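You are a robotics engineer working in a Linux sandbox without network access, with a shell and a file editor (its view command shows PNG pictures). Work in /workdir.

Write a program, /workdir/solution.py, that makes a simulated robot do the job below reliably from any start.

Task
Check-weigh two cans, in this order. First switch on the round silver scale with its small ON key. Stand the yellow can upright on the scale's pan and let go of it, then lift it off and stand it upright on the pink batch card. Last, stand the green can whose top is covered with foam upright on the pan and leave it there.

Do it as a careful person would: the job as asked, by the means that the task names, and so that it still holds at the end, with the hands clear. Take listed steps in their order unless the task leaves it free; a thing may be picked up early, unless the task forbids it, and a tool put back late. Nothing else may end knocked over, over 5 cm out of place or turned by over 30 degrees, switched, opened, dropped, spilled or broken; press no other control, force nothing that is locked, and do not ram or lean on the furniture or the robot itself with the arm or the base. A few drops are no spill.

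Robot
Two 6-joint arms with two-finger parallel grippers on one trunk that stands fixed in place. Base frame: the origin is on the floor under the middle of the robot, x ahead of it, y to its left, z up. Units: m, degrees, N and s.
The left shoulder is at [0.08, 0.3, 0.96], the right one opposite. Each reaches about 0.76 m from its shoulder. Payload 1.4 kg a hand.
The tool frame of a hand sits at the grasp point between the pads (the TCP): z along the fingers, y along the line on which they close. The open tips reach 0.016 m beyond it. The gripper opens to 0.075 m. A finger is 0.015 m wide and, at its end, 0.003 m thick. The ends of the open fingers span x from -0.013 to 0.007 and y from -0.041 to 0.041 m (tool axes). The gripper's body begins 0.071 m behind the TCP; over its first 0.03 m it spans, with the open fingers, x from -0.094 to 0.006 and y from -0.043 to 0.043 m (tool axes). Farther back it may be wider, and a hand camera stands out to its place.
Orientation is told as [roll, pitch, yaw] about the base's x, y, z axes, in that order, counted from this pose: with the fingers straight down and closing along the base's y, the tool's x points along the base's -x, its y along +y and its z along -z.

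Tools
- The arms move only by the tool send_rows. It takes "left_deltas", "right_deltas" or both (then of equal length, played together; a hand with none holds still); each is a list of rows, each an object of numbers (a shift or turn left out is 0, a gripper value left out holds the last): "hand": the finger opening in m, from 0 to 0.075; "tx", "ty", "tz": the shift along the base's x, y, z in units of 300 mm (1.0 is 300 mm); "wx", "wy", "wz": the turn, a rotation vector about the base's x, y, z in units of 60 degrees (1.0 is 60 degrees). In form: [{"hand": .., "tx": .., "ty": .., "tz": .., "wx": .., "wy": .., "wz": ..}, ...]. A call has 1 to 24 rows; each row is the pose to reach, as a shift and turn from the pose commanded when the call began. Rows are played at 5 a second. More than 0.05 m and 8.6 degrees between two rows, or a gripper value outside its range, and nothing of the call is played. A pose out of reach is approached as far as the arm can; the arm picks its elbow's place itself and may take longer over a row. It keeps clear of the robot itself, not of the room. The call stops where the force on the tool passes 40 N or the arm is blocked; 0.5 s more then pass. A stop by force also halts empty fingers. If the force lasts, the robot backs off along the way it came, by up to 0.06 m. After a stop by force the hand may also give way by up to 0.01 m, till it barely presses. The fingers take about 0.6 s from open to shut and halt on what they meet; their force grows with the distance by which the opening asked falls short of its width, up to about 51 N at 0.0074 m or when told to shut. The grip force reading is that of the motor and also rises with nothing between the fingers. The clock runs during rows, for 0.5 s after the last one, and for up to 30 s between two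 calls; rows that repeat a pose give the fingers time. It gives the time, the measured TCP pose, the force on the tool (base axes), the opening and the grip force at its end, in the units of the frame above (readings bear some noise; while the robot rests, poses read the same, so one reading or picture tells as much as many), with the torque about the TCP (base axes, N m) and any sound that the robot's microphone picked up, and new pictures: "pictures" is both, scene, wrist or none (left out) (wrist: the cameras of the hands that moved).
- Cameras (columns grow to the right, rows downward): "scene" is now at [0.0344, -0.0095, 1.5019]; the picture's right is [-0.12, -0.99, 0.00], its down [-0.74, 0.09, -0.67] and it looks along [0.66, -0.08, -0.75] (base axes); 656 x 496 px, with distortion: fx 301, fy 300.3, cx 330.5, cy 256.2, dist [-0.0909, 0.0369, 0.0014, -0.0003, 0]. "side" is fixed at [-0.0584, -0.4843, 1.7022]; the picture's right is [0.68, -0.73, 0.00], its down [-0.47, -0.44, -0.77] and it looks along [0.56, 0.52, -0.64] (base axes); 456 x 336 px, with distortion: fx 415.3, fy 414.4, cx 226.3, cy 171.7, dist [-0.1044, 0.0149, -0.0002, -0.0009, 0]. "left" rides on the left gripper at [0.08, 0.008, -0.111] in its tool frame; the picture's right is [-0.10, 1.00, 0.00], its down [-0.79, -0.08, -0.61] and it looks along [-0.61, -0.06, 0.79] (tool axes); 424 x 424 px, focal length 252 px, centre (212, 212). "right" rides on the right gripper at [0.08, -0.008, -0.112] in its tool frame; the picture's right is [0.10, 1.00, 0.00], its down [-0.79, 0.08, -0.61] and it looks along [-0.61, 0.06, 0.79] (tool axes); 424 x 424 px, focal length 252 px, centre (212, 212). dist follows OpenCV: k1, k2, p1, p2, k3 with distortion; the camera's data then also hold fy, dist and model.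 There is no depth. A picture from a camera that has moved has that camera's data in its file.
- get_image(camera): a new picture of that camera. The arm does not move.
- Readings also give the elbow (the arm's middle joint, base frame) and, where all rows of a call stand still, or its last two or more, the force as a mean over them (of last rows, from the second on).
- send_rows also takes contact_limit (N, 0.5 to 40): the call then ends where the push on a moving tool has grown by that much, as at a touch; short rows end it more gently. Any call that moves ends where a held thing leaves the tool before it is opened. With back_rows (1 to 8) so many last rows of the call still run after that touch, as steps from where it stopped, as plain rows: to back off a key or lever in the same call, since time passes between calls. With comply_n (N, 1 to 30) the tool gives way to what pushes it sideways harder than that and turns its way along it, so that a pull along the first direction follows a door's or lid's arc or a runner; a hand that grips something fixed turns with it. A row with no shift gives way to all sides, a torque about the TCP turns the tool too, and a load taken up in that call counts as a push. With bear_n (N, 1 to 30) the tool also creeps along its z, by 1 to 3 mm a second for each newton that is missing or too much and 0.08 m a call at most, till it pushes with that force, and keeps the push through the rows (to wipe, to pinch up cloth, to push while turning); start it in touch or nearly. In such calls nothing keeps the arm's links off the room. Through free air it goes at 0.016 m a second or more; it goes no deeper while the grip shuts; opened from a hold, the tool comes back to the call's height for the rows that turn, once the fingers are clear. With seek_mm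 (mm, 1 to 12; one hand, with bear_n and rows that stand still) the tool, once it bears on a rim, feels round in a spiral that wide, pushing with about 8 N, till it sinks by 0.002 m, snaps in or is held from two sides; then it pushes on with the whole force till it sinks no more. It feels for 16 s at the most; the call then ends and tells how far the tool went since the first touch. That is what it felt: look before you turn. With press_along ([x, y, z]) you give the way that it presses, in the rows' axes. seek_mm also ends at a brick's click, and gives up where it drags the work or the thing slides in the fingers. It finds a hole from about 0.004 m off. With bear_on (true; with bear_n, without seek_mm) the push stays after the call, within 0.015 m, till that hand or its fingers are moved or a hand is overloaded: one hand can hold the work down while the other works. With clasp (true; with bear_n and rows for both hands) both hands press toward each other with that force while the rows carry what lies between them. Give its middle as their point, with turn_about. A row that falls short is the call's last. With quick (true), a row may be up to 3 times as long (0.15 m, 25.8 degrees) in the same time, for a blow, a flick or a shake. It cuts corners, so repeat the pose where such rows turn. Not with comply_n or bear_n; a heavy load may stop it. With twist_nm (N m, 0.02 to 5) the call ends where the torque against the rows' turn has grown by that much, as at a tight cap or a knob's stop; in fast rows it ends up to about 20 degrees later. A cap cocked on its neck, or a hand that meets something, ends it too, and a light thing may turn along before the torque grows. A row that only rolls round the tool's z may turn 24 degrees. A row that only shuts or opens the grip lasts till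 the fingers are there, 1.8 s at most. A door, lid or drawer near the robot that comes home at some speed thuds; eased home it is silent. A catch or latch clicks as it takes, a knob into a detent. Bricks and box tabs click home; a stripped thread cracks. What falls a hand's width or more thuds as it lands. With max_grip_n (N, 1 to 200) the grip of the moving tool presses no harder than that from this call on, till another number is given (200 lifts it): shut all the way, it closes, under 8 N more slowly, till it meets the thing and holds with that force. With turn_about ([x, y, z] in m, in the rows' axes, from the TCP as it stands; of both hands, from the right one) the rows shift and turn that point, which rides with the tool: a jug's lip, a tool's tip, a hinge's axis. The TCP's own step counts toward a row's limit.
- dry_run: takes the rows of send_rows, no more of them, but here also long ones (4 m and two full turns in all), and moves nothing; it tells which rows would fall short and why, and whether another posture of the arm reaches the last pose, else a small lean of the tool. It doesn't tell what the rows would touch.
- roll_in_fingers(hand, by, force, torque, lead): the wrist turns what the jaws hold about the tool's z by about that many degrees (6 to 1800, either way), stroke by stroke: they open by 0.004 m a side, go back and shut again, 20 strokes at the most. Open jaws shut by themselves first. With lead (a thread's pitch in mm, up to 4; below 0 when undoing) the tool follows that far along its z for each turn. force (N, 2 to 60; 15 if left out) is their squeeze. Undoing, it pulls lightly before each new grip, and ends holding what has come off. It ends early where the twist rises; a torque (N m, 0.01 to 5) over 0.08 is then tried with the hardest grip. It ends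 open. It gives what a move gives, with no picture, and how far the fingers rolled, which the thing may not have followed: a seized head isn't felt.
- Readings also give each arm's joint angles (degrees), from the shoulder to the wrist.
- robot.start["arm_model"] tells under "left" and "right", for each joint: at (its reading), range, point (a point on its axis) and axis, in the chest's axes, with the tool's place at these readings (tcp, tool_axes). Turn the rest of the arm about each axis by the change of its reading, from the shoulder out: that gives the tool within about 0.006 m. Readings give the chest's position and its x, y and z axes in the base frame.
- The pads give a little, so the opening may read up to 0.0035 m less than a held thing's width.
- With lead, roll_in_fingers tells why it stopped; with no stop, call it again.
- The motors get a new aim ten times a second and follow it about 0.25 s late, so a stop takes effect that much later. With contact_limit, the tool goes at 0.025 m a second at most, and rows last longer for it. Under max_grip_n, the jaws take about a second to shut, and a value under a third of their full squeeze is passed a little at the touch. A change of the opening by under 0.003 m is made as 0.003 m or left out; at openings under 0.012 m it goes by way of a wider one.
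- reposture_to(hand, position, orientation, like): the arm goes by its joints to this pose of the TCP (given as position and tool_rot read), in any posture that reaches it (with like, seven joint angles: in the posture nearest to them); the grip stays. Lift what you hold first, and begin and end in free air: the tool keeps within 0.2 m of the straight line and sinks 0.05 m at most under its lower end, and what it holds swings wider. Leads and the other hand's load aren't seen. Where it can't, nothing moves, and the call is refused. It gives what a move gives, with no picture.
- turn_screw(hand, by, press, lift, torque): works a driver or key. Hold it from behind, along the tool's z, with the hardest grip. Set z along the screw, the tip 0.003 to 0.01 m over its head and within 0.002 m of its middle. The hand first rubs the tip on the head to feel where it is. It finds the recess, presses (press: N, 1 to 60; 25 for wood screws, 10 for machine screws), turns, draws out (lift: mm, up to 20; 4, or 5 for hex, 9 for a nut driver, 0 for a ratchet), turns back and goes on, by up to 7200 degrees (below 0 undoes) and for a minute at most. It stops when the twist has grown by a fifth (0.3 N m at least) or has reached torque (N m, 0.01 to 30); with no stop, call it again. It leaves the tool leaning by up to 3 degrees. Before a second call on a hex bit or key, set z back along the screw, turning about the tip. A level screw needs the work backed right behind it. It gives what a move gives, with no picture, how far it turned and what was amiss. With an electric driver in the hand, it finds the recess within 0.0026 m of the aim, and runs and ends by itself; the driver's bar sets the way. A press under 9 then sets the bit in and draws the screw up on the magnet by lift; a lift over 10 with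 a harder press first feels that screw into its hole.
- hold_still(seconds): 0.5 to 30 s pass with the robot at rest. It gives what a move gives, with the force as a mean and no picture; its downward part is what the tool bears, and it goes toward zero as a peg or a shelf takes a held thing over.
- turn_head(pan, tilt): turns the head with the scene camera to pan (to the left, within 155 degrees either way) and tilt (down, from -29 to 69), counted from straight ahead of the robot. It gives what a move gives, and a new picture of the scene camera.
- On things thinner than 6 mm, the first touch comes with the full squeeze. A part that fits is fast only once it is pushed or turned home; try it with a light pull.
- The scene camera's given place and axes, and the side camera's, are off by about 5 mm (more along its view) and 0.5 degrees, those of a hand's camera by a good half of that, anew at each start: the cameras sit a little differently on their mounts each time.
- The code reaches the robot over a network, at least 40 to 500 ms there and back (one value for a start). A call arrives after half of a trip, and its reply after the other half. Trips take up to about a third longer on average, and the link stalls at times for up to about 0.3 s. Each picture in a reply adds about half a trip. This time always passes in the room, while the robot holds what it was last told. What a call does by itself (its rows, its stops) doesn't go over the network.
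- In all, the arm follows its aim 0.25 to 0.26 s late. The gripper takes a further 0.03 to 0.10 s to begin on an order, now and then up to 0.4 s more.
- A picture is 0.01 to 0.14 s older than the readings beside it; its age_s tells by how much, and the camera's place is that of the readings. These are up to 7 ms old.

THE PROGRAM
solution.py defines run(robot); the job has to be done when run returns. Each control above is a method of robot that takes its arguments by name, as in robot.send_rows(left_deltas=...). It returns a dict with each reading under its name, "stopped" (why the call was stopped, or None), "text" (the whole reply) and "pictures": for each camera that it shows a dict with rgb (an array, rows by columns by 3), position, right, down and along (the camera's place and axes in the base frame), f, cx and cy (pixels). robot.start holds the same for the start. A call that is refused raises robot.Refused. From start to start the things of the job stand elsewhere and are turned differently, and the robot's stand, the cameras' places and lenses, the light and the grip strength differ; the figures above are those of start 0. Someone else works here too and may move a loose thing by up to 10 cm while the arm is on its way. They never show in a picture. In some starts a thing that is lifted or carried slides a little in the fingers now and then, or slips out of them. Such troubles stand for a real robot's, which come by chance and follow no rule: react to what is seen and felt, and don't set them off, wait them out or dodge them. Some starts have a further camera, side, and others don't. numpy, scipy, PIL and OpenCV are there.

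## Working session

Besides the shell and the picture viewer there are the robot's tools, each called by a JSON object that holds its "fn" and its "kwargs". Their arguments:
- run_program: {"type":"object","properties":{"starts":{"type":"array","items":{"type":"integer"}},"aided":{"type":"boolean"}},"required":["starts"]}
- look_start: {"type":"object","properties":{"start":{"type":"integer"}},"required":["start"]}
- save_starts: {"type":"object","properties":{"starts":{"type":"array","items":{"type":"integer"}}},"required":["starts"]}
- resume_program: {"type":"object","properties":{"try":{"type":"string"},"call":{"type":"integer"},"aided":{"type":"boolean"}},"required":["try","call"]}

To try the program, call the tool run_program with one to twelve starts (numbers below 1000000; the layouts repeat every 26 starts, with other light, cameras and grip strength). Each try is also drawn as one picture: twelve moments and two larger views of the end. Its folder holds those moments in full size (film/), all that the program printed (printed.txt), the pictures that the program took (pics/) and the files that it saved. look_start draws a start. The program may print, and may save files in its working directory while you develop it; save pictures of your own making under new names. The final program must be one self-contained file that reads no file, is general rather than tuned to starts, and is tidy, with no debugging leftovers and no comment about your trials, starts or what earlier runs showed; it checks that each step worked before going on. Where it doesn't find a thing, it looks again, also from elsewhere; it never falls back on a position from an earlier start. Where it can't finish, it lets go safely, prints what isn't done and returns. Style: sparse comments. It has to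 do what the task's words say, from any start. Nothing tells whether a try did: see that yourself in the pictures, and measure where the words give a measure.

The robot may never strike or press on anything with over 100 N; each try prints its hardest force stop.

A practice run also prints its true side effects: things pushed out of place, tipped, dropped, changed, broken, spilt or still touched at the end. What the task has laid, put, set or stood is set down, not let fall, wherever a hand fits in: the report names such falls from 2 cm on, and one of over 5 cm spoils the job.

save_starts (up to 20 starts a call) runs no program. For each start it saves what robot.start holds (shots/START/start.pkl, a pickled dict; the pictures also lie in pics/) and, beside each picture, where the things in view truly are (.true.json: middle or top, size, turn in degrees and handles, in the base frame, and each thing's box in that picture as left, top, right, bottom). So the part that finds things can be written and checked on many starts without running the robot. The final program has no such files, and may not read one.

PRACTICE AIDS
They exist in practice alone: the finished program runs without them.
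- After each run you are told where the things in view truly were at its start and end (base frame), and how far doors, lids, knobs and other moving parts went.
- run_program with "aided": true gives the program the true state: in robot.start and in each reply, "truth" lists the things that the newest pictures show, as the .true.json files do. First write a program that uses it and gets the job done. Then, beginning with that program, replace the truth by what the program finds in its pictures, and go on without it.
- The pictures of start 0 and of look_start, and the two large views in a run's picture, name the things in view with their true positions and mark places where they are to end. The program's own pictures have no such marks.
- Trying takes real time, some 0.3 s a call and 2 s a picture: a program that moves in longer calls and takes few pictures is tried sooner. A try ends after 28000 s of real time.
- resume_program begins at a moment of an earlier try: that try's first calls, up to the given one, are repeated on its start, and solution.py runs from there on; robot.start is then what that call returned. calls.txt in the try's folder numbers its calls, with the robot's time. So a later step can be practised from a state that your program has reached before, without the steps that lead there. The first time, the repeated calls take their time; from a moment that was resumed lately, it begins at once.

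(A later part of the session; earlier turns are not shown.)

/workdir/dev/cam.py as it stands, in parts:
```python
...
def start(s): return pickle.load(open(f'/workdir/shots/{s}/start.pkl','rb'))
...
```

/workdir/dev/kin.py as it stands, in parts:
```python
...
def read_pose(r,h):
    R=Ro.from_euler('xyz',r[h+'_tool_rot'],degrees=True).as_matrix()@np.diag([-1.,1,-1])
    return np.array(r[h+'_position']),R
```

View /workdir/dev/t.png

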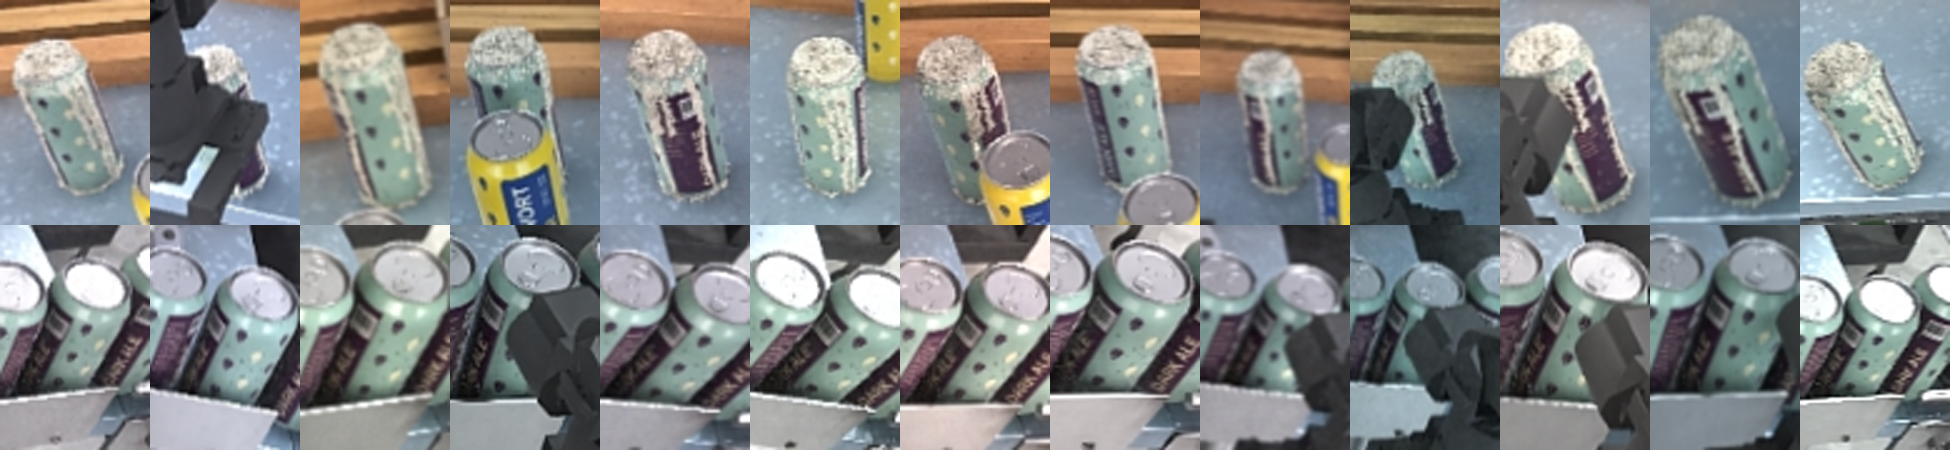

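```bash
mkdir -p /workdir/src; cd /workdir/src; cat > a_head.py <<'E'
"""Check-weigh two cans: switch the scale on, weigh the yellow can and stand it on the
batch card, then leave the foam-topped green can on the pan.

The head camera finds the things; the hand cameras guide the last centimetres.
A hand pose is (x, y, z, heading, tilt from straight down, roll), in metres and degrees.
"""
import cv2
import numpy as np
from scipy import ndimage, optimize
from scipy.spatial.transform import Rotation

UP = np.array([0.0, 0.0, 1.0])
SIDE = {"left": 1, "right": -1}

TABLE = 0.900
CAN_RADIUS, CAN_HEIGHT, LID_RADIUS = 0.033, 0.157, 0.027
CARD_SIZE = np.array([0.127, 0.076])
PAN_TOP, FACE_TOP = TABLE + 0.034, TABLE + 0.025
OPEN = 0.075


class Failed(Exception):
    """A step could not be done."""


def unit(degrees):
    a = np.radians(degrees)
    return np.stack([np.cos(a), np.sin(a), 0 * a], -1)


def dot(a, b):
    return (a * b).sum(-1)

E
cat > b_kin.py <<'E'

# ---------------------------------------------------------------- arm geometry

UPPER_ARM, FOREARM, WRIST_LINK = 0.264, np.hypot(0.245, 0.06), 0.074
FOREARM_BEND = np.arctan2(0.06, 0.245)
WRIST_IN_TOOL = np.array([-0.044, 0.0, -0.1663])
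JOINT_LOW = np.array([-140, -88, 2, -88, -88, -118])
JOINT_HIGH = np.array([140, 118, 175, 88, 88, 118])


def shoulder(hand):
    return np.array([0.06, 0.3 * SIDE[hand], 0.96])


def axes_of(pose):
    """The tool's axes, as columns."""
    ahead, across = unit(pose[..., 3]), unit(pose[..., 3] + 90)
    tilt, roll = np.radians(pose[..., 4:5]), np.radians(pose[..., 5:6])
    z = np.sin(tilt) * ahead - np.cos(tilt) * UP
    x = np.cross(across, z)
    return np.stack([np.cos(roll) * x + np.sin(roll) * across,
                     np.cos(roll) * across - np.sin(roll) * x, z], -1)


def pose_of(position, axes):
    _, y, z = axes.T
    steep = z[2] < -0.98
    heading = np.degrees(np.arctan2(-y[0], y[1]) if steep else np.arctan2(z[1], z[0]))
    pose = np.r_[position, heading, np.degrees(np.arctan2(z @ unit(heading), -z[2])), 0.0]
    level = axes_of(pose)
    pose[5] = np.degrees(np.arctan2(-y @ level[:, 0], y @ level[:, 1]))
    return pose


def posture(hand, position, axes):
    """Joint angles, spare reach, and balls (centres, radii) that cover the arm's links."""
    wrist = position + axes @ WRIST_IN_TOOL
    offset = wrist - shoulder(hand)
    yaw = np.degrees(np.arctan2(offset[..., 1], offset[..., 0]))
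    out, across = unit(yaw), unit(yaw + 90)

    def along(angle):
        return np.sin(angle)[..., None] * out + np.cos(angle)[..., None] * UP

    pitch = np.arctan2(dot(axes[..., 2], out), axes[..., 2, 2]) % (2 * np.pi)
    back = along(pitch - np.pi / 2)
    cuff = wrist - WRIST_LINK * along(pitch)
    root = shoulder(hand) + 0.02 * out
    r, h = dot(cuff - root, out), (cuff - root)[..., 2]
    cosine = (r * r + h * h - UPPER_ARM ** 2 - FOREARM ** 2) / (2 * UPPER_ARM * FOREARM)
    bend = np.arccos(np.clip(cosine, -1, 1))
    lean = np.arctan2(r, h) - np.arctan2(FOREARM * np.sin(bend), UPPER_ARM + FOREARM * np.cos(bend))
    fore = lean + bend + FOREARM_BEND
    angles = np.degrees(np.stack([
        np.radians(yaw), lean, bend + FOREARM_BEND, pitch - fore,
        np.arcsin(np.clip(dot(axes[..., 2], across), -1, 1)),
        np.arctan2(dot(axes[..., 1], back), -dot(axes[..., 0], back))], -1))
    elbow = root + UPPER_ARM * along(lean)
    crook = elbow + 0.05 * along(fore - np.pi / 2)
    links = [wrist + 0.07 * back, (wrist + cuff) / 2, cuff, 0.75 * cuff + 0.25 * crook,
             (cuff + crook) / 2, 0.25 * cuff + 0.75 * crook, elbow, 0.75 * elbow + 0.25 * root]
    radii = [0.038, 0.036, 0.04, 0.038, 0.04, 0.044, 0.048, 0.04]
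    return angles, UPPER_ARM + FOREARM - np.hypot(r, h), np.stack(links, -2), radii


def hand_balls(opening):
    """Balls (x, y, z, radius) in the tool frame; the first four cover the fingers' ends."""
    w = opening / 2
    pairs = [(-0.003, w + 0.002, 0.007, 0.010), (-0.006, w + 0.005, -0.015, 0.013),
             (-0.010, w + 0.009, -0.040, 0.017), (-0.010, w + 0.012, -0.066, 0.019),
             (-0.045, w + 0.008, -0.064, 0.022), (-0.077, w + 0.010, -0.074, 0.020),
             (-0.012, 0.026, -0.087, 0.022), (-0.045, 0.026, -0.087, 0.022),
             (-0.076, 0.026, -0.087, 0.022)]
    singles = [(-0.044, 0, -0.115, 0.032), (-0.044, 0, -0.14, 0.032), (-0.044, 0, -0.166, 0.034),
               (0.005, 0, -0.125, 0.011), (0.03, 0, -0.123, 0.011), (0.055, 0, -0.12, 0.011),
               (0.086, 0, -0.119, 0.021)]
    return np.array([(x, s * y, z, r) for x, y, z, r in pairs for s in (-1, 1)] + singles)


def gaps(centres, radii, posts):
    """Least distance from the balls to upright cylinders (x, y, radius, top)."""
    posts = np.asarray(posts, np.float32)
    c = centres.astype(np.float32)[..., None, :]
    aside = np.hypot(c[..., 0] - posts[:, 0], c[..., 1] - posts[:, 1]) - posts[:, 2]
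    above = c[..., 2] - posts[:, 3]
    gap = np.hypot(aside.clip(0), above.clip(0)) + np.maximum(aside, above).clip(None, 0)
    return (gap.min(-1) - radii).min(-1)


def slack(hand, poses, posts, opening=OPEN, skip=0):
    """How much the arm has to spare at these poses, in room, reach and joint range (m)."""
    axes = axes_of(poses)
    angles, reach, links, link_radii = posture(hand, poses[..., :3], axes)
    balls = hand_balls(opening)[skip:]
    centres = poses[..., None, :3] + balls[:, :3] @ np.swapaxes(axes, -1, -2)
    centres, radii = np.concatenate([centres, links], -2), np.r_[balls[:, 3], link_radii]
    room = np.minimum(gaps(centres, radii, posts), (centres[..., 2] - radii).min(-1) - TABLE + 0.008)
    joints = np.minimum(angles - JOINT_LOW, JOINT_HIGH - angles).min(-1)
    return np.minimum(room, np.minimum(reach + 0.008, 0.005 * joints))

E
cd ../dev; cat > an3.py <<'E'
import sys; sys.path.insert(0,'/workdir/dev')
exec(open('/workdir/src/a_head.py').read()+open('/workdir/src/b_kin.py').read())
from cam import start,truth
from kin import read_pose
d=start(0); p,R=read_pose(d,'right'); print(posture('right',p,R)[0],pose_of(p,R))
def conv(pan): return [(*(pan+d),.033,1.057) for d in [(-.16,-.046),(-.166,-.116),(-.154,-.187),(-.152,-.266),(-.152,-.34),(-.152,-.41)]]+[(pan[0]-.205,pan[1]+y,.015,.96) for y in np.arange(-.04,.13,.04)]
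for pan in [(.552,-.213),(.552,-.413),(.652,-.163),(.652,-.113),(.652,-.063)]:
    pan=np.array(pan); key=np.r_[pan+[.024,-.082],.925]
    posts=conv(pan)+[(*pan,.062,.934-.008)]+[(pan[0]+.15,pan[1]+y,.02,1.03) for y in np.arange(-.2,.2,.03)]
    print(pan)
    for tilt in (25,30,35,40,45,50,55):
        H,Rr=np.meshgrid(np.arange(-70,91,5.),np.arange(-110,111,10.),indexing='ij')
        P=np.zeros(H.shape+(6,)); P[...,3]=H; P[...,4]=tilt; P[...,5]=Rr
        P[...,:3]=key-axes_of(P)[...,2]*0.014
        sl=np.minimum(slack('right',P,posts,0,4),slack('right',P+[0,0,.045,0,0,0],posts,0,4))
        o=f'  tilt {tilt}'
        for lo,hi in ((-110,-70),(-60,-30),(-20,20),(30,60),(70,110)):
            s=np.where((Rr>=lo)&(Rr<=hi),sl,-1); i=np.unravel_index(s.argmax(),s.shape); o+='  | %3d h%3d r%4d'%(s[i]*1000,H[i],Rr[i])
        print(o)
E
python3 an3.py
```

```text
[-36.21660844   1.38529236  90.79154161  87.56587522  -0.18385204
 -36.01675944] [ 2.37200000e-01 -4.62500000e-01  1.03420000e+00 -2.00523603e-01
  1.00002742e-01 -5.23616852e-04]
[ 0.552 -0.213]
  tilt 25  |  36 h 40 r -70  |  39 h 50 r -60  |  26 h-20 r  20  |  40 h  0 r  60  |  42 h 25 r 100
  tilt 30  |  36 h 40 r -70  |  40 h 55 r -50  |  36 h 40 r -20  |  36 h -5 r  60  |  44 h 35 r 110
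  tilt 35  |  31 h 40 r -70  |  40 h 55 r -30  |  39 h 50 r -20  |  34 h -5 r  60  |  38 h 40 r 110
  tilt 40  |  22 h 45 r -70  |  42 h 60 r -30  |  41 h 55 r -20  |  31 h-15 r  40  |  33 h 50 r 110
  tilt 45  |  13 h-40 r -90  |  44 h 65 r -40  |  43 h 60 r -20  |  23 h-35 r  30  |  31 h 50 r 110
  tilt 50  |   8 h-60 r-100  |  40 h 65 r -30  |  35 h 55 r -20  |  16 h-60 r  50  |  24 h 60 r 110
  tilt 55  |   6 h-60 r -70  |  28 h 65 r -40  |  22 h 55 r -20  |  18 h 65 r  30  |  20 h 60 r 110
[ 0.552 -0.413]
  tilt 25  |  30 h 10 r -80  |  21 h  5 r -60  |  -3 h-10 r -20  |  21 h-45 r  60  |  32 h -5 r 110
  tilt 30  |  30 h 20 r -70  |  30 h 20 r -60  |  18 h-30 r  20  |  32 h-20 r  60  |  32 h -5 r  90
  tilt 35  |  26 h 20 r -70  |  32 h 30 r -60  |  33 h-30 r  20  |  34 h -5 r  60  |  35 h  0 r  70
  tilt 40  |  18 h-15 r -80  |  31 h 30 r -40  |  30 h-35 r  10  |  31 h-15 r  40  |  23 h  5 r  70
  tilt 45  |  16 h-65 r -70  |  29 h 35 r -30  |  26 h-45 r -10  |  23 h-35 r  30  |  16 h-65 r  70
  tilt 50  |  12 h-70 r -70  |  25 h 40 r -30  |  24 h 40 r -20  |  16 h-70 r  50  |  12 h-65 r  70
  tilt 55  |   8 h-70 r -70  |  16 h-55 r -30  |  18 h-40 r -10  |  12 h-70 r  50  |   8 h-70 r  70
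[ 0.652 -0.163]
  tilt 25  |  -3 h 15 r-110  | -37 h 30 r -60  | -62 h -5 r  20  | -37 h-20 r  60  |  -2 h -5 r 110
  tilt 30  |  13 h 20 r-100  | -16 h 25 r -60  | -40 h 15 r -20  | -16 h-15 r  60  |  16 h  0 r 110
  tilt 35  |  20 h 25 r -80  |   5 h 20 r -60  | -18 h 15 r -20  |   5 h-10 r  60  |  20 h 10 r 100
  tilt 40  |  18 h 40 r -70  |  23 h 25 r -60  |   3 h 15 r -20  |  23 h-20 r  60  |  20 h  5 r  70
  tilt 45  |  14 h 50 r -70  |  21 h 35 r -40  |  13 h-20 r  20  |  22 h-20 r  30  |   9 h 40 r 110
  tilt 50  |   8 h-30 r-100  |  20 h 45 r -30  |  23 h 40 r -20  |  11 h-35 r  30  |   7 h 40 r  90
  tilt 55  |   3 h-35 r -90  |  11 h 60 r -40  |  16 h 50 r -10  |   6 h-50 r  50  |   0 h 45 r  90
[ 0.652 -0.113]
  tilt 25  |  -8 h 20 r-110  | -43 h 35 r -60  | -68 h 20 r -20  | -43 h-15 r  60  |  -8 h  0 r 110
  tilt 30  |  11 h 15 r-110  | -22 h 30 r -60  | -46 h  0 r  20  | -22 h-10 r  60  |  10 h  5 r 110
  tilt 35  |  17 h 25 r -90  |   0 h 25 r -60  | -23 h  0 r  20  |   0 h-10 r  60  |  20 h  0 r  90
  tilt 40  |  18 h 40 r -70  |  21 h 25 r -60  |  -1 h 15 r -20  |  21 h -5 r  60  |  20 h  5 r  70
  tilt 45  |  13 h 55 r -70  |  21 h 45 r -50  |  11 h 35 r -20  |  20 h-15 r  40  |   9 h 40 r 110
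  tilt 50  |   7 h-25 r -90  |  18 h 45 r -30  |  20 h 40 r -20  |   9 h-30 r  30  |   8 h 45 r 100
  tilt 55  |   0 h-30 r -90  |  11 h 65 r -50  |  15 h 50 r   0  |   3 h-45 r  40  |   0 h 50 r  90
[ 0.652 -0.063]
  tilt 25  | -17 h 25 r-110  | -52 h 40 r -60  | -77 h 25 r -20  | -52 h-10 r  60  | -16 h  0 r 110
  tilt 30  |   2 h 25 r-110  | -31 h 35 r -60  | -55 h  5 r  20  | -31 h -5 r  60  |   3 h  5 r 110
  tilt 35  |  12 h 30 r -90  |  -9 h 30 r -60  | -33 h  5 r  20  |  -9 h -5 r  60  |  18 h  5 r 100
  tilt 40  |  16 h 40 r -70  |  11 h 30 r -60  | -10 h 20 r -20  |  11 h  0 r  60  |  18 h  0 r  70
  tilt 45  |  11 h 55 r -70  |  17 h 35 r -40  |   7 h 30 r -20  |  15 h-10 r  40  |  11 h 40 r 100
  tilt 50  |   5 h 65 r -70  |  16 h 45 r -30  |  19 h 40 r -20  |   9 h-15 r  30  |   7 h 45 r  90
  tilt 55  |  -5 h 65 r -70  |  13 h 60 r -30  |  15 h 50 r   0  |   0 h 50 r  50  |   0 h 50 r  90
```

```bash
cd /workdir/src; cat > c_plan.py <<'E'

# ---------------------------------------------------------------- paths

ROOMY = 0.04
PER_DEGREE = np.array([1, 1, 1, 0.0025, 0.0025, 0.002])


def lengths(path):
    return np.linalg.norm(np.diff(path, axis=-2) * PER_DEGREE, axis=-1)


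def subdivide(corners, parts):
    t = np.arange(parts)[:, None] / parts
    legs = corners[..., :-1, None, :] * (1 - t) + corners[..., 1:, None, :] * t
    return np.concatenate([legs.reshape(*corners.shape[:-2], -1, 6), corners[..., -1:, :]], -2)


def route(start, goal, spare, spread, toll=None):
    """A short path that keeps spare(poses) large, and its least spare away from its ends."""
    ends = spare(np.array([start, goal]))

    def rate(corners, parts=9):
        paths = subdivide(corners, parts)
        room, steps = spare(paths), lengths(paths)
        tight = ((ROOMY - room).clip(0) / 0.012) ** 3 + (toll(paths) if toll else 0)
        cost = (steps * (1 + (tight[:, 1:] + tight[:, :-1]) / 2)).sum(1)
        return cost + 40 * (min(ends.min(), 0.02) - room.min(1)).clip(0), room.min(1)

    rng = np.random.default_rng(0)
    pool = np.linspace(start, goal, 5)[None]
    cost, least = rate(pool)
    if cost[0] < 1.3 * lengths(pool).sum():
        return pool[0, [0, -1]], least[0]
    for count, scale in [(400, 1), (200, 0.6), (150, 0.4), (150, 0.3), (100, 0.2), (100, 0.15),
                         (100, 0.1), (100, 0.07)]:
        fresh = pool[rng.integers(len(pool), size=count)]
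        noise = rng.normal(size=(count, 3, 6)) * rng.integers(2, size=(count, 3, 1))
        fresh[:, 1:-1] += scale * spread * (0.7 * noise + 0.7 * rng.normal(size=(count, 1, 6)))
        pool, cost = np.concatenate([pool, fresh]), np.r_[cost, rate(fresh)[0]]
        best = np.argsort(cost)[:max(3, int(14 * scale))]
        pool, cost = pool[best], cost[best]
    return pool[0], rate(pool[:1], 30)[1][0]

E
cat > d_arm.py <<'E'

# ---------------------------------------------------------------- moving an arm

class Arm:
    """One arm: its readings, the pose last commanded, and moves along paths."""

    def __init__(self, robot, hand):
        self.robot, self.hand = robot, hand
        self.mount = np.zeros(3)
        self.read(robot.start)
        self.aim = self.position, self.axes

    def read(self, reply):
        rot = Rotation.from_euler("xyz", reply[self.hand + "_tool_rot"], degrees=True)
        self.position = np.array(reply[self.hand + "_position"])
        self.axes = rot.as_matrix() * [-1, 1, -1]
        self.pose = pose_of(self.position, self.axes)
        self.force = np.array(reply[self.hand + "_force"])
        self.opening = reply[self.hand + "_gripper_width"]
        self.reply = reply

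    def send(self, shifts, turns, opening=None, **options):
        """Play shifts and turns from the commanded pose; false if the call ended early."""
        rows = [dict(zip(("tx", "ty", "tz", "wx", "wy", "wz"), map(float, np.r_[s / 0.3, w / 60])))
                for s, w in zip(shifts, turns)]
        if opening is not None:
            rows = [dict(row, hand=opening) for row in rows]
        reply = self.robot.send_rows(**{self.hand + "_deltas": rows}, **options)
        self.read(reply)
        whole = not reply["stopped"] and "out of reach" not in reply["text"]
        turn = Rotation.from_rotvec(turns[-1], degrees=True).as_matrix()
        self.aim = (self.aim[0] + shifts[-1], turn @ self.aim[1]) if whole else (self.position, self.axes)
        LOG(self, shifts, whole)
        return whole

    def follow(self, corners, speed=0.16, keep_lead=True, **options):
        """Go along the corners. The soft joints need the command to lead the tool a little;
        that lead is either kept or faded out on the way."""
        path = subdivide(np.array([self.pose, *corners]), 40)
        run = np.r_[0, np.cumsum(lengths(path) + 1e-9)]
        lead = self.aim[0] - self.position
        lead_turn = Rotation.from_matrix(self.aim[1] @ self.axes.T).as_rotvec()
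        count = int(np.ceil(run[-1] / (speed / 5) * 1.25))
        for chunk in np.array_split(np.arange(1, count + 1), int(np.ceil(count / 23))):
            t = np.arange(1, len(chunk) + 1) / len(chunk)
            eased = chunk[0] - 1 + len(chunk) * (t - 0.04 * np.sin(2 * np.pi * t))
            done = np.r_[eased, eased[-1]] / count
            poses = np.stack([np.interp(done * run[-1], run, column) for column in path.T], -1)
            share = np.ones((len(done), 1)) if keep_lead else 1 - done[:, None]
            axes = Rotation.from_rotvec(share * lead_turn).as_matrix() @ axes_of(poses)
            turns = Rotation.from_matrix(axes @ self.aim[1].T).as_rotvec(degrees=True)
            if not self.send(poses[:, :3] + share * lead - self.aim[0], turns, **options):
                return False
        return True

    def settle(self, pose, aside=0.002, height=0.004, tries=3):
        """Correct the command until the tool reads at the pose."""
        for _ in range(tries):
            miss = pose[:3] - self.position
            if np.hypot(*miss[:2]) < aside and abs(miss[2]) < height:
                break
            if not self.follow([self.pose + 0.8 * (pose - self.pose)], 0.06):
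                return False
        return True

    def grip(self, opening, rows=2, **options):
        return self.send(np.zeros((rows, 3)), np.zeros((rows, 3)), opening, **options)

    def travel(self, goal, posts):
        """Take the empty hand to the goal, round the posts."""
        path, least = route(self.pose, goal, lambda p: slack(self.hand, p, posts, self.opening),
                            np.array([0.06, 0.06, 0.06, 20, 12, 15]))
        SAY(self.hand, 'travel', goal.round(3), 'least', round(float(least), 3), len(path))
        return self.follow(path[1:], keep_lead=False)

E
cat > ../dev/dbg.py <<'E'

import pickle as _pk, time as _tm
np.set_printoptions(precision=4, suppress=True, linewidth=200)
_N=[0]
def SAY(*a): print(*a)
def LOG(arm, shifts, whole):
    r=arm.reply
    extra=[l for l in r['text'].split('\n') if not l.startswith(('t:','left_','right_','chest','head pan'))]
    print(f"   [{r['t']:.1f} {arm.hand[0]} n{len(shifts)}] at",arm.pose[:3].round(4),arm.pose[3:].round(1),'lead',((arm.aim[0]-arm.position)*1000).round(1),'F',arm.force,'w',arm.opening,r[arm.hand+'_finger_force'],'' if whole else 'STOP %s'%r['stopped'],extra or '')
def KEEP(reply, tag, **more):
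    d=dict(reply); d['pictures']={c:dict(p) for c,p in (reply.get('pictures') or {}).items()}; d.update(more)
    _pk.dump(d,open(f'r{_N[0]:03d}_{tag}.pkl','wb')); _N[0]+=1
    return reply
E
cat > ../dev/e2.py <<'E'
def thing(res,name):
    for t in res['truth']:
        if t['name']==name: return t
PARK={'left':np.array([0.24,0.46,1.15,35,50,0.]),'right':np.array([0.24,-0.46,1.15,-35,50,0.])}
def run(robot):
    arms={h:Arm(robot,h) for h in SIDE}
    for h,a in arms.items():
        a.follow([np.array([min(a.pose[0],0.27),a.pose[1],1.035,0,8,0]),np.array([0.26,PARK[h][1]*.5+a.pose[1]*.5,1.10,PARK[h][3]/2,35,0]),PARK[h]],keep_lead=False)
        KEEP(robot.get_image(camera=h),'park_'+h)
    r=KEEP(robot.turn_head(pan=0,tilt=48),'survey'); print(list(r))
    pan=np.array(thing(r,'scale pan')['top'][:2]); key=np.r_[pan+[.024,-.082],.925]
    Y=np.array(thing(r,'pilsner can')['centre'][:2]); F=np.array(thing(r,'foamy dark ale can')['centre'][:2])
    conv=[(*(pan+d),.033,1.057) for d in [(-.16,-.046),(-.166,-.116),(-.154,-.187),(-.152,-.266),(-.152,-.34),(-.152,-.41)]]+[(pan[0]-.205,pan[1]+y,.015,.96) for y in np.arange(-.04,.13,.04)]
    cY,cF=[(*Y,.033,1.057)],[(*F,.033,1.057)]
    posts=conv+[(*pan,.062,.926)]+cY+cF
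    H,Tt,Rr=np.meshgrid(np.arange(0,61,5.),np.arange(25,51,5.),np.arange(-90,-19,10.),indexing='ij')
    P=np.zeros(H.shape+(6,)); P[...,3]=H; P[...,4]=Tt; P[...,5]=Rr; P[...,:3]=key-axes_of(P)[...,2]*0.014; P=P.reshape(-1,6)
    sl=np.minimum(slack('right',P,posts,0,4),slack('right',P+[0,0,.05,0,0,0],posts,0,4))
    p=P[np.argmax(np.minimum(sl,.032)-P[:,4]*1e-4+P[:,5]*-2e-5)]; print('key pose',p,sl.max())
    a=arms['right']; a.grip(0.0)
    up=np.array([0,0,1.,0,0,0])
    a.travel(p+.055*up,posts)
    for dz in (.055,.035,.02):
        a.follow([p+dz*up],.06); a.settle(p+dz*up); KEEP(robot.get_image(camera='right'),'key')
    a.follow([p+.055*up]); a.travel(PARK['right'],posts)
    KEEP(robot.get_image(camera='right'),'closed_right')
    a.grip(.04); KEEP(robot.get_image(camera='right'),'half_right')
    a.grip(OPEN); KEEP(robot.get_image(camera='right'),'open_right')
    rng=np.random.default_rng(int(pan[0]*1e3+Y[0]*1e4))
    for name,xy,other in (('Y',Y,cF),('F',F,cY)):
        posts=conv+[(*pan,.092,.934)]+other
        opts=[]
        for h in SIDE:
            b=np.degrees(np.arctan2(*(xy-shoulder(h)[:2])[::-1]))
            for tilt in (50,60,70,80,90):
                for hd in b+np.arange(-50,51,10):
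                    g=np.r_[xy,1.022,hd,tilt,0]; back=np.r_[unit(hd),0,0,0]
                    s=slack(h,np.array([g,g-.04*back,g-.085*back]),posts).min()
                    opts.append((min(s,.025)+rng.uniform(0,.004),h,g))
        s,h,g=max(opts,key=lambda o:o[0]); a=arms[h]; back=np.r_[unit(g[3]),0,0,0]; print(name,h,g,s)
        a.travel(g-.085*back,posts+[(*xy,.033,1.057)])
        for d in (.085,.055):
            a.follow([g-d*back],.06); a.settle(g-d*back); KEEP(robot.get_image(camera=h),'pre_'+name+'_'+h)
        KEEP(robot.get_image(camera='scene'),'near_'+name)
        a.follow([g-.085*back]); a.travel(PARK[h],posts+[(*xy,.033,1.057)])
E
cd ..; cat src/a_head.py src/b_kin.py src/c_plan.py src/d_arm.py dev/dbg.py dev/e2.py > solution.py
```

```text
(no output)
```

{"fn": "run_program", "kwargs": {"starts": [5], "aided": true}}

```text
start 5: the program ran to its end; ended at 66 s after 39 calls; force stops 0; side effects: none; picture: runs/004_start5/film.png
truly, at the start (base frame, m): scale power key middle [0.676, -0.245, 0.924], slid to -0.0 (shut 0.0, open 0.002); pilsner can middle [0.545, 0.065, 0.978], turned 39.0 degrees; scale pan top [0.652, -0.163, 0.934], turned -90.0 degrees; batch card middle [0.685, 0.079, 0.901], turned -84.0 degrees; foamy dark ale can middle [0.659, 0.231, 0.978], turned -103.0 degrees; dark ale can middle [0.486, -0.279, 0.978], turned 5.0 degrees; dark ale can middle [0.498, -0.35, 0.978], turned 38.0 degrees; dark ale can middle [0.492, -0.209, 0.978], turned 125.0 degrees; can tab middle [0.478, -0.271, 1.054], turned to -0.0 degrees (shut 0.0, open 85.0); dark ale can middle [0.5, -0.429, 0.979], turned 26.0 degrees; can tab middle [0.49, -0.356, 1.054], turned to -0.0 degrees (shut 0.0, open 85.0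); can tab middle [0.5, -0.217, 1.054], turned to -0.0 degrees (shut 0.0, open 85.0); can tab middle [0.49, -0.432, 1.054], turned to -0.0 degrees (shut 0.0, open 85.0); dark ale can middle [0.501, -0.506, 0.979], turned -74.0 degrees; can tab middle [0.538, 0.073, 1.054], turned to -0.0 degrees (shut 0.0, open 85.0); can tab middle [0.508, -0.498, 1.054], turned to -0.0 degrees (shut 0.0, open 85.0)
truly, at the end (base frame, m): scale power key middle [0.676, -0.245, 0.924], slid to -0.0 (shut 0.0, open 0.002); pilsner can middle [0.545, 0.065, 0.978], turned 39.0 degrees; scale pan top [0.652, -0.163, 0.934], turned -90.0 degrees; batch card middle [0.685, 0.079, 0.901], turned -84.0 degrees; foamy dark ale can middle [0.659, 0.231, 0.978], turned -103.0 degrees; can tab middle [0.49, -0.432, 1.054], turned to -0.0 degrees (shut 0.0, open 85.0); can tab middle [0.49, -0.356, 1.054], turned to -0.0 degrees (shut 0.0, open 85.0); can tab middle [0.508, -0.498, 1.054], turned to -0.0 degrees (shut 0.0, open 85.0); can tab middle [0.491, -0.577, 1.054], turned to -0.0 degrees (shut 0.0, open 85.0); dark ale can middle [0.5, -0.429, 0.979], turned 26.0 degrees; dark ale can middle [0.501, -0.506, 0.979], turned -74.0 degrees; can tab middle [0.478, -0.271, 1.054], turned to -0.0 degrees (shut 0.0, open 85.0); dark ale can middle [0.498, -0.35, 0.978], turned 38.0 degrees; dark ale can middle [0.5, -0.573, 0.979], turned 172.0 degrees; can tab middle [0.508, -0.647, 1.054], turned to -0.0 degrees (shut 0.0, open 85.0); dark ale can middle [0.486, -0.279, 0.978], turned 5.0 degrees
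truly, parts that move: scale power key slides from 0 (shut) to 2 (open) mm: -0 at the start, -0 to -0 on the way, -0 at the end; can tab turns from 0 (shut) to 85 (open) degrees: -0 at the start, -0 to -0 on the way, -0 at the end; can tab turns from 0 (shut) to 85 (open) degrees: -0 at the start, -0 to -0 on the way, -0 at the end; can tab turns from 0 (shut) to 85 (open) degrees: -0 at the start, -0 to -0 on the way, -0 at the end; can tab turns from 0 (shut) to 85 (open) degrees: -0 at the start, -0 to -0 on the way, -0 at the end; can tab turns from 0 (shut) to 85 (open) degrees: -0 at the start, -0 to -0 on the way, -0 at the end; can tab turns from 0 (shut) to 85 (open) degrees: -0 at the start, -0 to -0 on the way, -0 at the end; can tab turns from 0 (shut) to 85 (open) degrees: -0 at the start, -0 to -0 on the way, -0 at the end
ight joints allow a turn about the tool's z of: [140.0, -120.0]"]
Y left [ 0.545   0.065   1.022   4.1481 80.      0.    ] 0.02891223330437619
left travel [ 0.46   0.059  1.022  4.148 80.     0.   ] least 0.044 2
   [41.0 l n20] at [0.4587 0.0628 1.0224] [ 4.6 79.7  0.2] lead [ 1.5 -3.9 -0.4] F [-2.1  1.6  0.2] w 0.0751 0.1  ["left joints allow a turn about the tool's z of: [130.0, -100.0]"]
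   [42.3 l n2] at [0.4613 0.059  1.0222] [ 4.3 80.2 -0.1] lead [ 0.4 -4.1 -0.6] F [-1.2  0.7  2. ] w 0.0751 0.1  ["left joints allow a turn about the tool's z of: [130.0, -100.0]"]
   [44.4 l n5] at [0.4871 0.0579 1.0215] [ 3.8 80.2 -0.2] lead [ 3.5 -1.  -0.1] F [-3.3  3.3  0.5] w 0.0751 0.0  ["left joints allow a turn about the tool's z of: [130.0, -100.0]"]
   [45.5 l n2] at [0.4907 0.06   1.0229] [ 3.9 79.9 -0.1] lead [ 2.3 -0.6 -1.1] F [-2.8  1.8  0.8] w 0.0751 0.0  ["left joints allow a turn about the tool's z of: [130.0, -100.0]"]
   [47.4 l n3] at [0.4642 0.0587 1.0177] [ 4.3 79.7  0.7] lead [-1.7 -0.4  3.2] F [0.8 0.5 0.5] w 0.0751 0.0  ["left joints allow a turn about the tool's z of: [130.0, -100.0]"]
left travel [ 0.24  0.46  1.15 35.   50.    0.  ] least 0.04 2
   [52.3 l n21] at [0.2409 0.4596 1.1481] [34.8 50.2 -0. ] lead [-0.9  0.4  1.9] F [ 0.8 -2.8 -2.7] w 0.0751 0.1  ["left joints allow a turn about the tool's z of: [120.0, -140.0]"]
F left [  0.659    0.231    1.022  -36.5711  70.       0.    ] 0.02864433123846697
left travel [  0.591   0.282   1.022 -36.571  70.      0.   ] least 0.044 2
   [56.8 l n19] at [0.5872 0.2839 1.0223] [-35.9  69.9  -0.4] lead [ 3.5 -2.3 -0.3] F [-4.2  0.2 -0.1] w 0.0751 0.0  ["left joints allow a turn about the tool's z of: [100.0, -140.0]"]
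   [58.0 l n2] at [0.5918 0.2824 1.0232] [-36.5  70.    0.4] lead [ 2.5 -3.  -1.5] F [-5.5 -0.9 -2. ] w 0.0751 0.1  ["left joints allow a turn about the tool's z of: [100.0, -140.0]"]
   [60.0 l n5] at [0.6149 0.2625 1.0227] [-37.2  70.5   0.4] lead [ 2.4 -1.7 -2.2] F [-8.9 -0.2 -1.5] w 0.0751 0.1  ["left joints allow a turn about the tool's z of: [100.0, -130.0]"]
   [61.9 l n3] at [0.5959 0.2799 1.0141] [-36.5  69.2  -0.7] lead [-2.8  0.   5.7] F [5.5 0.2 1.4] w 0.0751 0.0  ["left joints allow a turn about the tool's z of: [100.0, -140.0]"]
left travel [ 0.24  0.46  1.15 35.   50.    0.  ] least 0.038 2
   [66.4 l n19] at [0.2403 0.4603 1.1476] [34.9 49.9  0.1] lead [-0.3 -0.3  2.4] F [ 1.7 -1.8 -2.9] w 0.0751 0.2  ["left joints allow a turn about the tool's z of: [120.0, -140.0]"]
```

```bash
cd /workdir; python3 - <<'E'
s=open('dev/dbg.py').read()
s=s.replace("def SAY(*a): print(*a)","def SAY(*a):\n    with open('log.txt','a') as f: print(*a,file=f)").replace('    print(f"   [','    SAY(f"   [').replace("'chest','head pan'))]","'chest','head pan')) and 'joints allow' not in l]")
open('dev/dbg.py','w').write(s)
s=open('dev/e2.py').read().replace('print(','SAY(')
open('dev/e2.py','w').write(s)
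E
cat src/a_head.py src/b_kin.py src/c_plan.py src/d_arm.py dev/dbg.py dev/e2.py > solution.py; grep -v 'l n' runs/004_start5/printed.txt | sed 's/\["right joints.*//' | cut -c1-190 | head -24
```

```text
   [8.8 r n17] at [ 0.2393 -0.4581  1.1455] [-35.   48.7   0. ] lead [ 0.7 -1.9  4.5] F [ 1.3  1.2 -1.9] w 0.0751 0.2  
['stopped', 'text', 't', 'left_position', 'left_tool_rot', 'left_force', 'left_wrist_torque', 'left_gripper_width', 'left_finger_force', 'left_joint angles', 'left_elbow', 'right_position', 
key pose [  0.6678  -0.2488   0.9357  25.      40.     -60.    ] 0.023330750256776812
   [12.1 r n2] at [ 0.2395 -0.4581  1.1476] [-34.7  49.4   0.3] lead [ 0.5 -1.9  2.4] F [-0.6 -0.6 -0.8] w 0.0 42.0  
right travel [  0.668  -0.249   0.991  25.     40.    -60.   ] least 0.022 5
   [18.1 r n24] at [ 0.6682 -0.2497  0.9953] [ 25.1  41.  -59.9] lead [-0.4  0.9 -4.6] F [-9.  -1.3 -3. ] w 0.0 41.9  
   [19.2 r n2] at [ 0.6677 -0.2494  0.9927] [ 24.7  40.1 -60.1] lead [-0.2  1.5 -6.6] F [-3.5 -0.2  0. ] w 0.0 41.8  
   [21.0 r n4] at [ 0.6665 -0.249   0.9564] [ 25.8  37.9 -58.9] lead [1.1 1.7 7.8] F [6.  0.4 1.2] w 0.0 41.2  
   [22.3 r n3] at [ 0.6677 -0.2487  0.9627] [ 25.   39.2 -59.9] lead [ 1.   1.5 12.9] F [ 4.4  0.  -0.9] w 0.0 42.1  
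   [23.4 r n2] at [ 0.6684 -0.2486  0.9705] [ 24.8  40.  -60.3] lead [ 0.4  1.4 11.6] F [6.1 0.5 0.5] w 0.0 41.6  
   [25.1 r n3] at [ 0.6676 -0.2487  0.9575] [ 24.8  40.2 -60.4] lead [0.7 1.3 9.8] F [7.9 0.  1.8] w 0.0 41.9  
   [26.8 r n3] at [ 0.6679 -0.2492  1.0075] [ 24.   41.8 -61.1] lead [ 0.6  1.7 -7. ] F [-8.7 -0.9 -2.1] w 0.0 41.4  
right travel [  0.24  -0.46   1.15 -35.    50.     0.  ] least 0.022 5
   [32.8 r n24] at [ 0.2419 -0.4614  1.1527] [-35.3  50.6  -0.7] lead [-1.9  1.4 -2.7] F [2.6 0.2 2. ] w 0.0 41.6  
   [34.4 r n2] at [ 0.2413 -0.4614  1.1534] [-35.4  50.8  -0.6] lead [-1.3  1.4 -3.4] F [ 1.6 -0.1  2. ] w 0.0401 0.1  
   [36.0 r n2] at [ 0.2405 -0.4605  1.1518] [-35.2  50.3  -0.2] lead [-0.5  0.5 -1.8] F [ 0.2 -0.5  3. ] w 0.0751 0.0  
Y left [ 0.545   0.065   1.022   4.1481 80.      0.    ] 0.02891223330437619
left travel [ 0.46   0.059  1.022  4.148 80.     0.   ] least 0.044 2
left travel [ 0.24  0.46  1.15 35.   50.    0.  ] least 0.04 2
F left [  0.659    0.231    1.022  -36.5711  70.       0.    ] 0.02864433123846697
left travel [  0.591   0.282   1.022 -36.571  70.      0.   ] least 0.044 2
left travel [ 0.24  0.46  1.15 35.   50.    0.  ] least 0.038 2
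```

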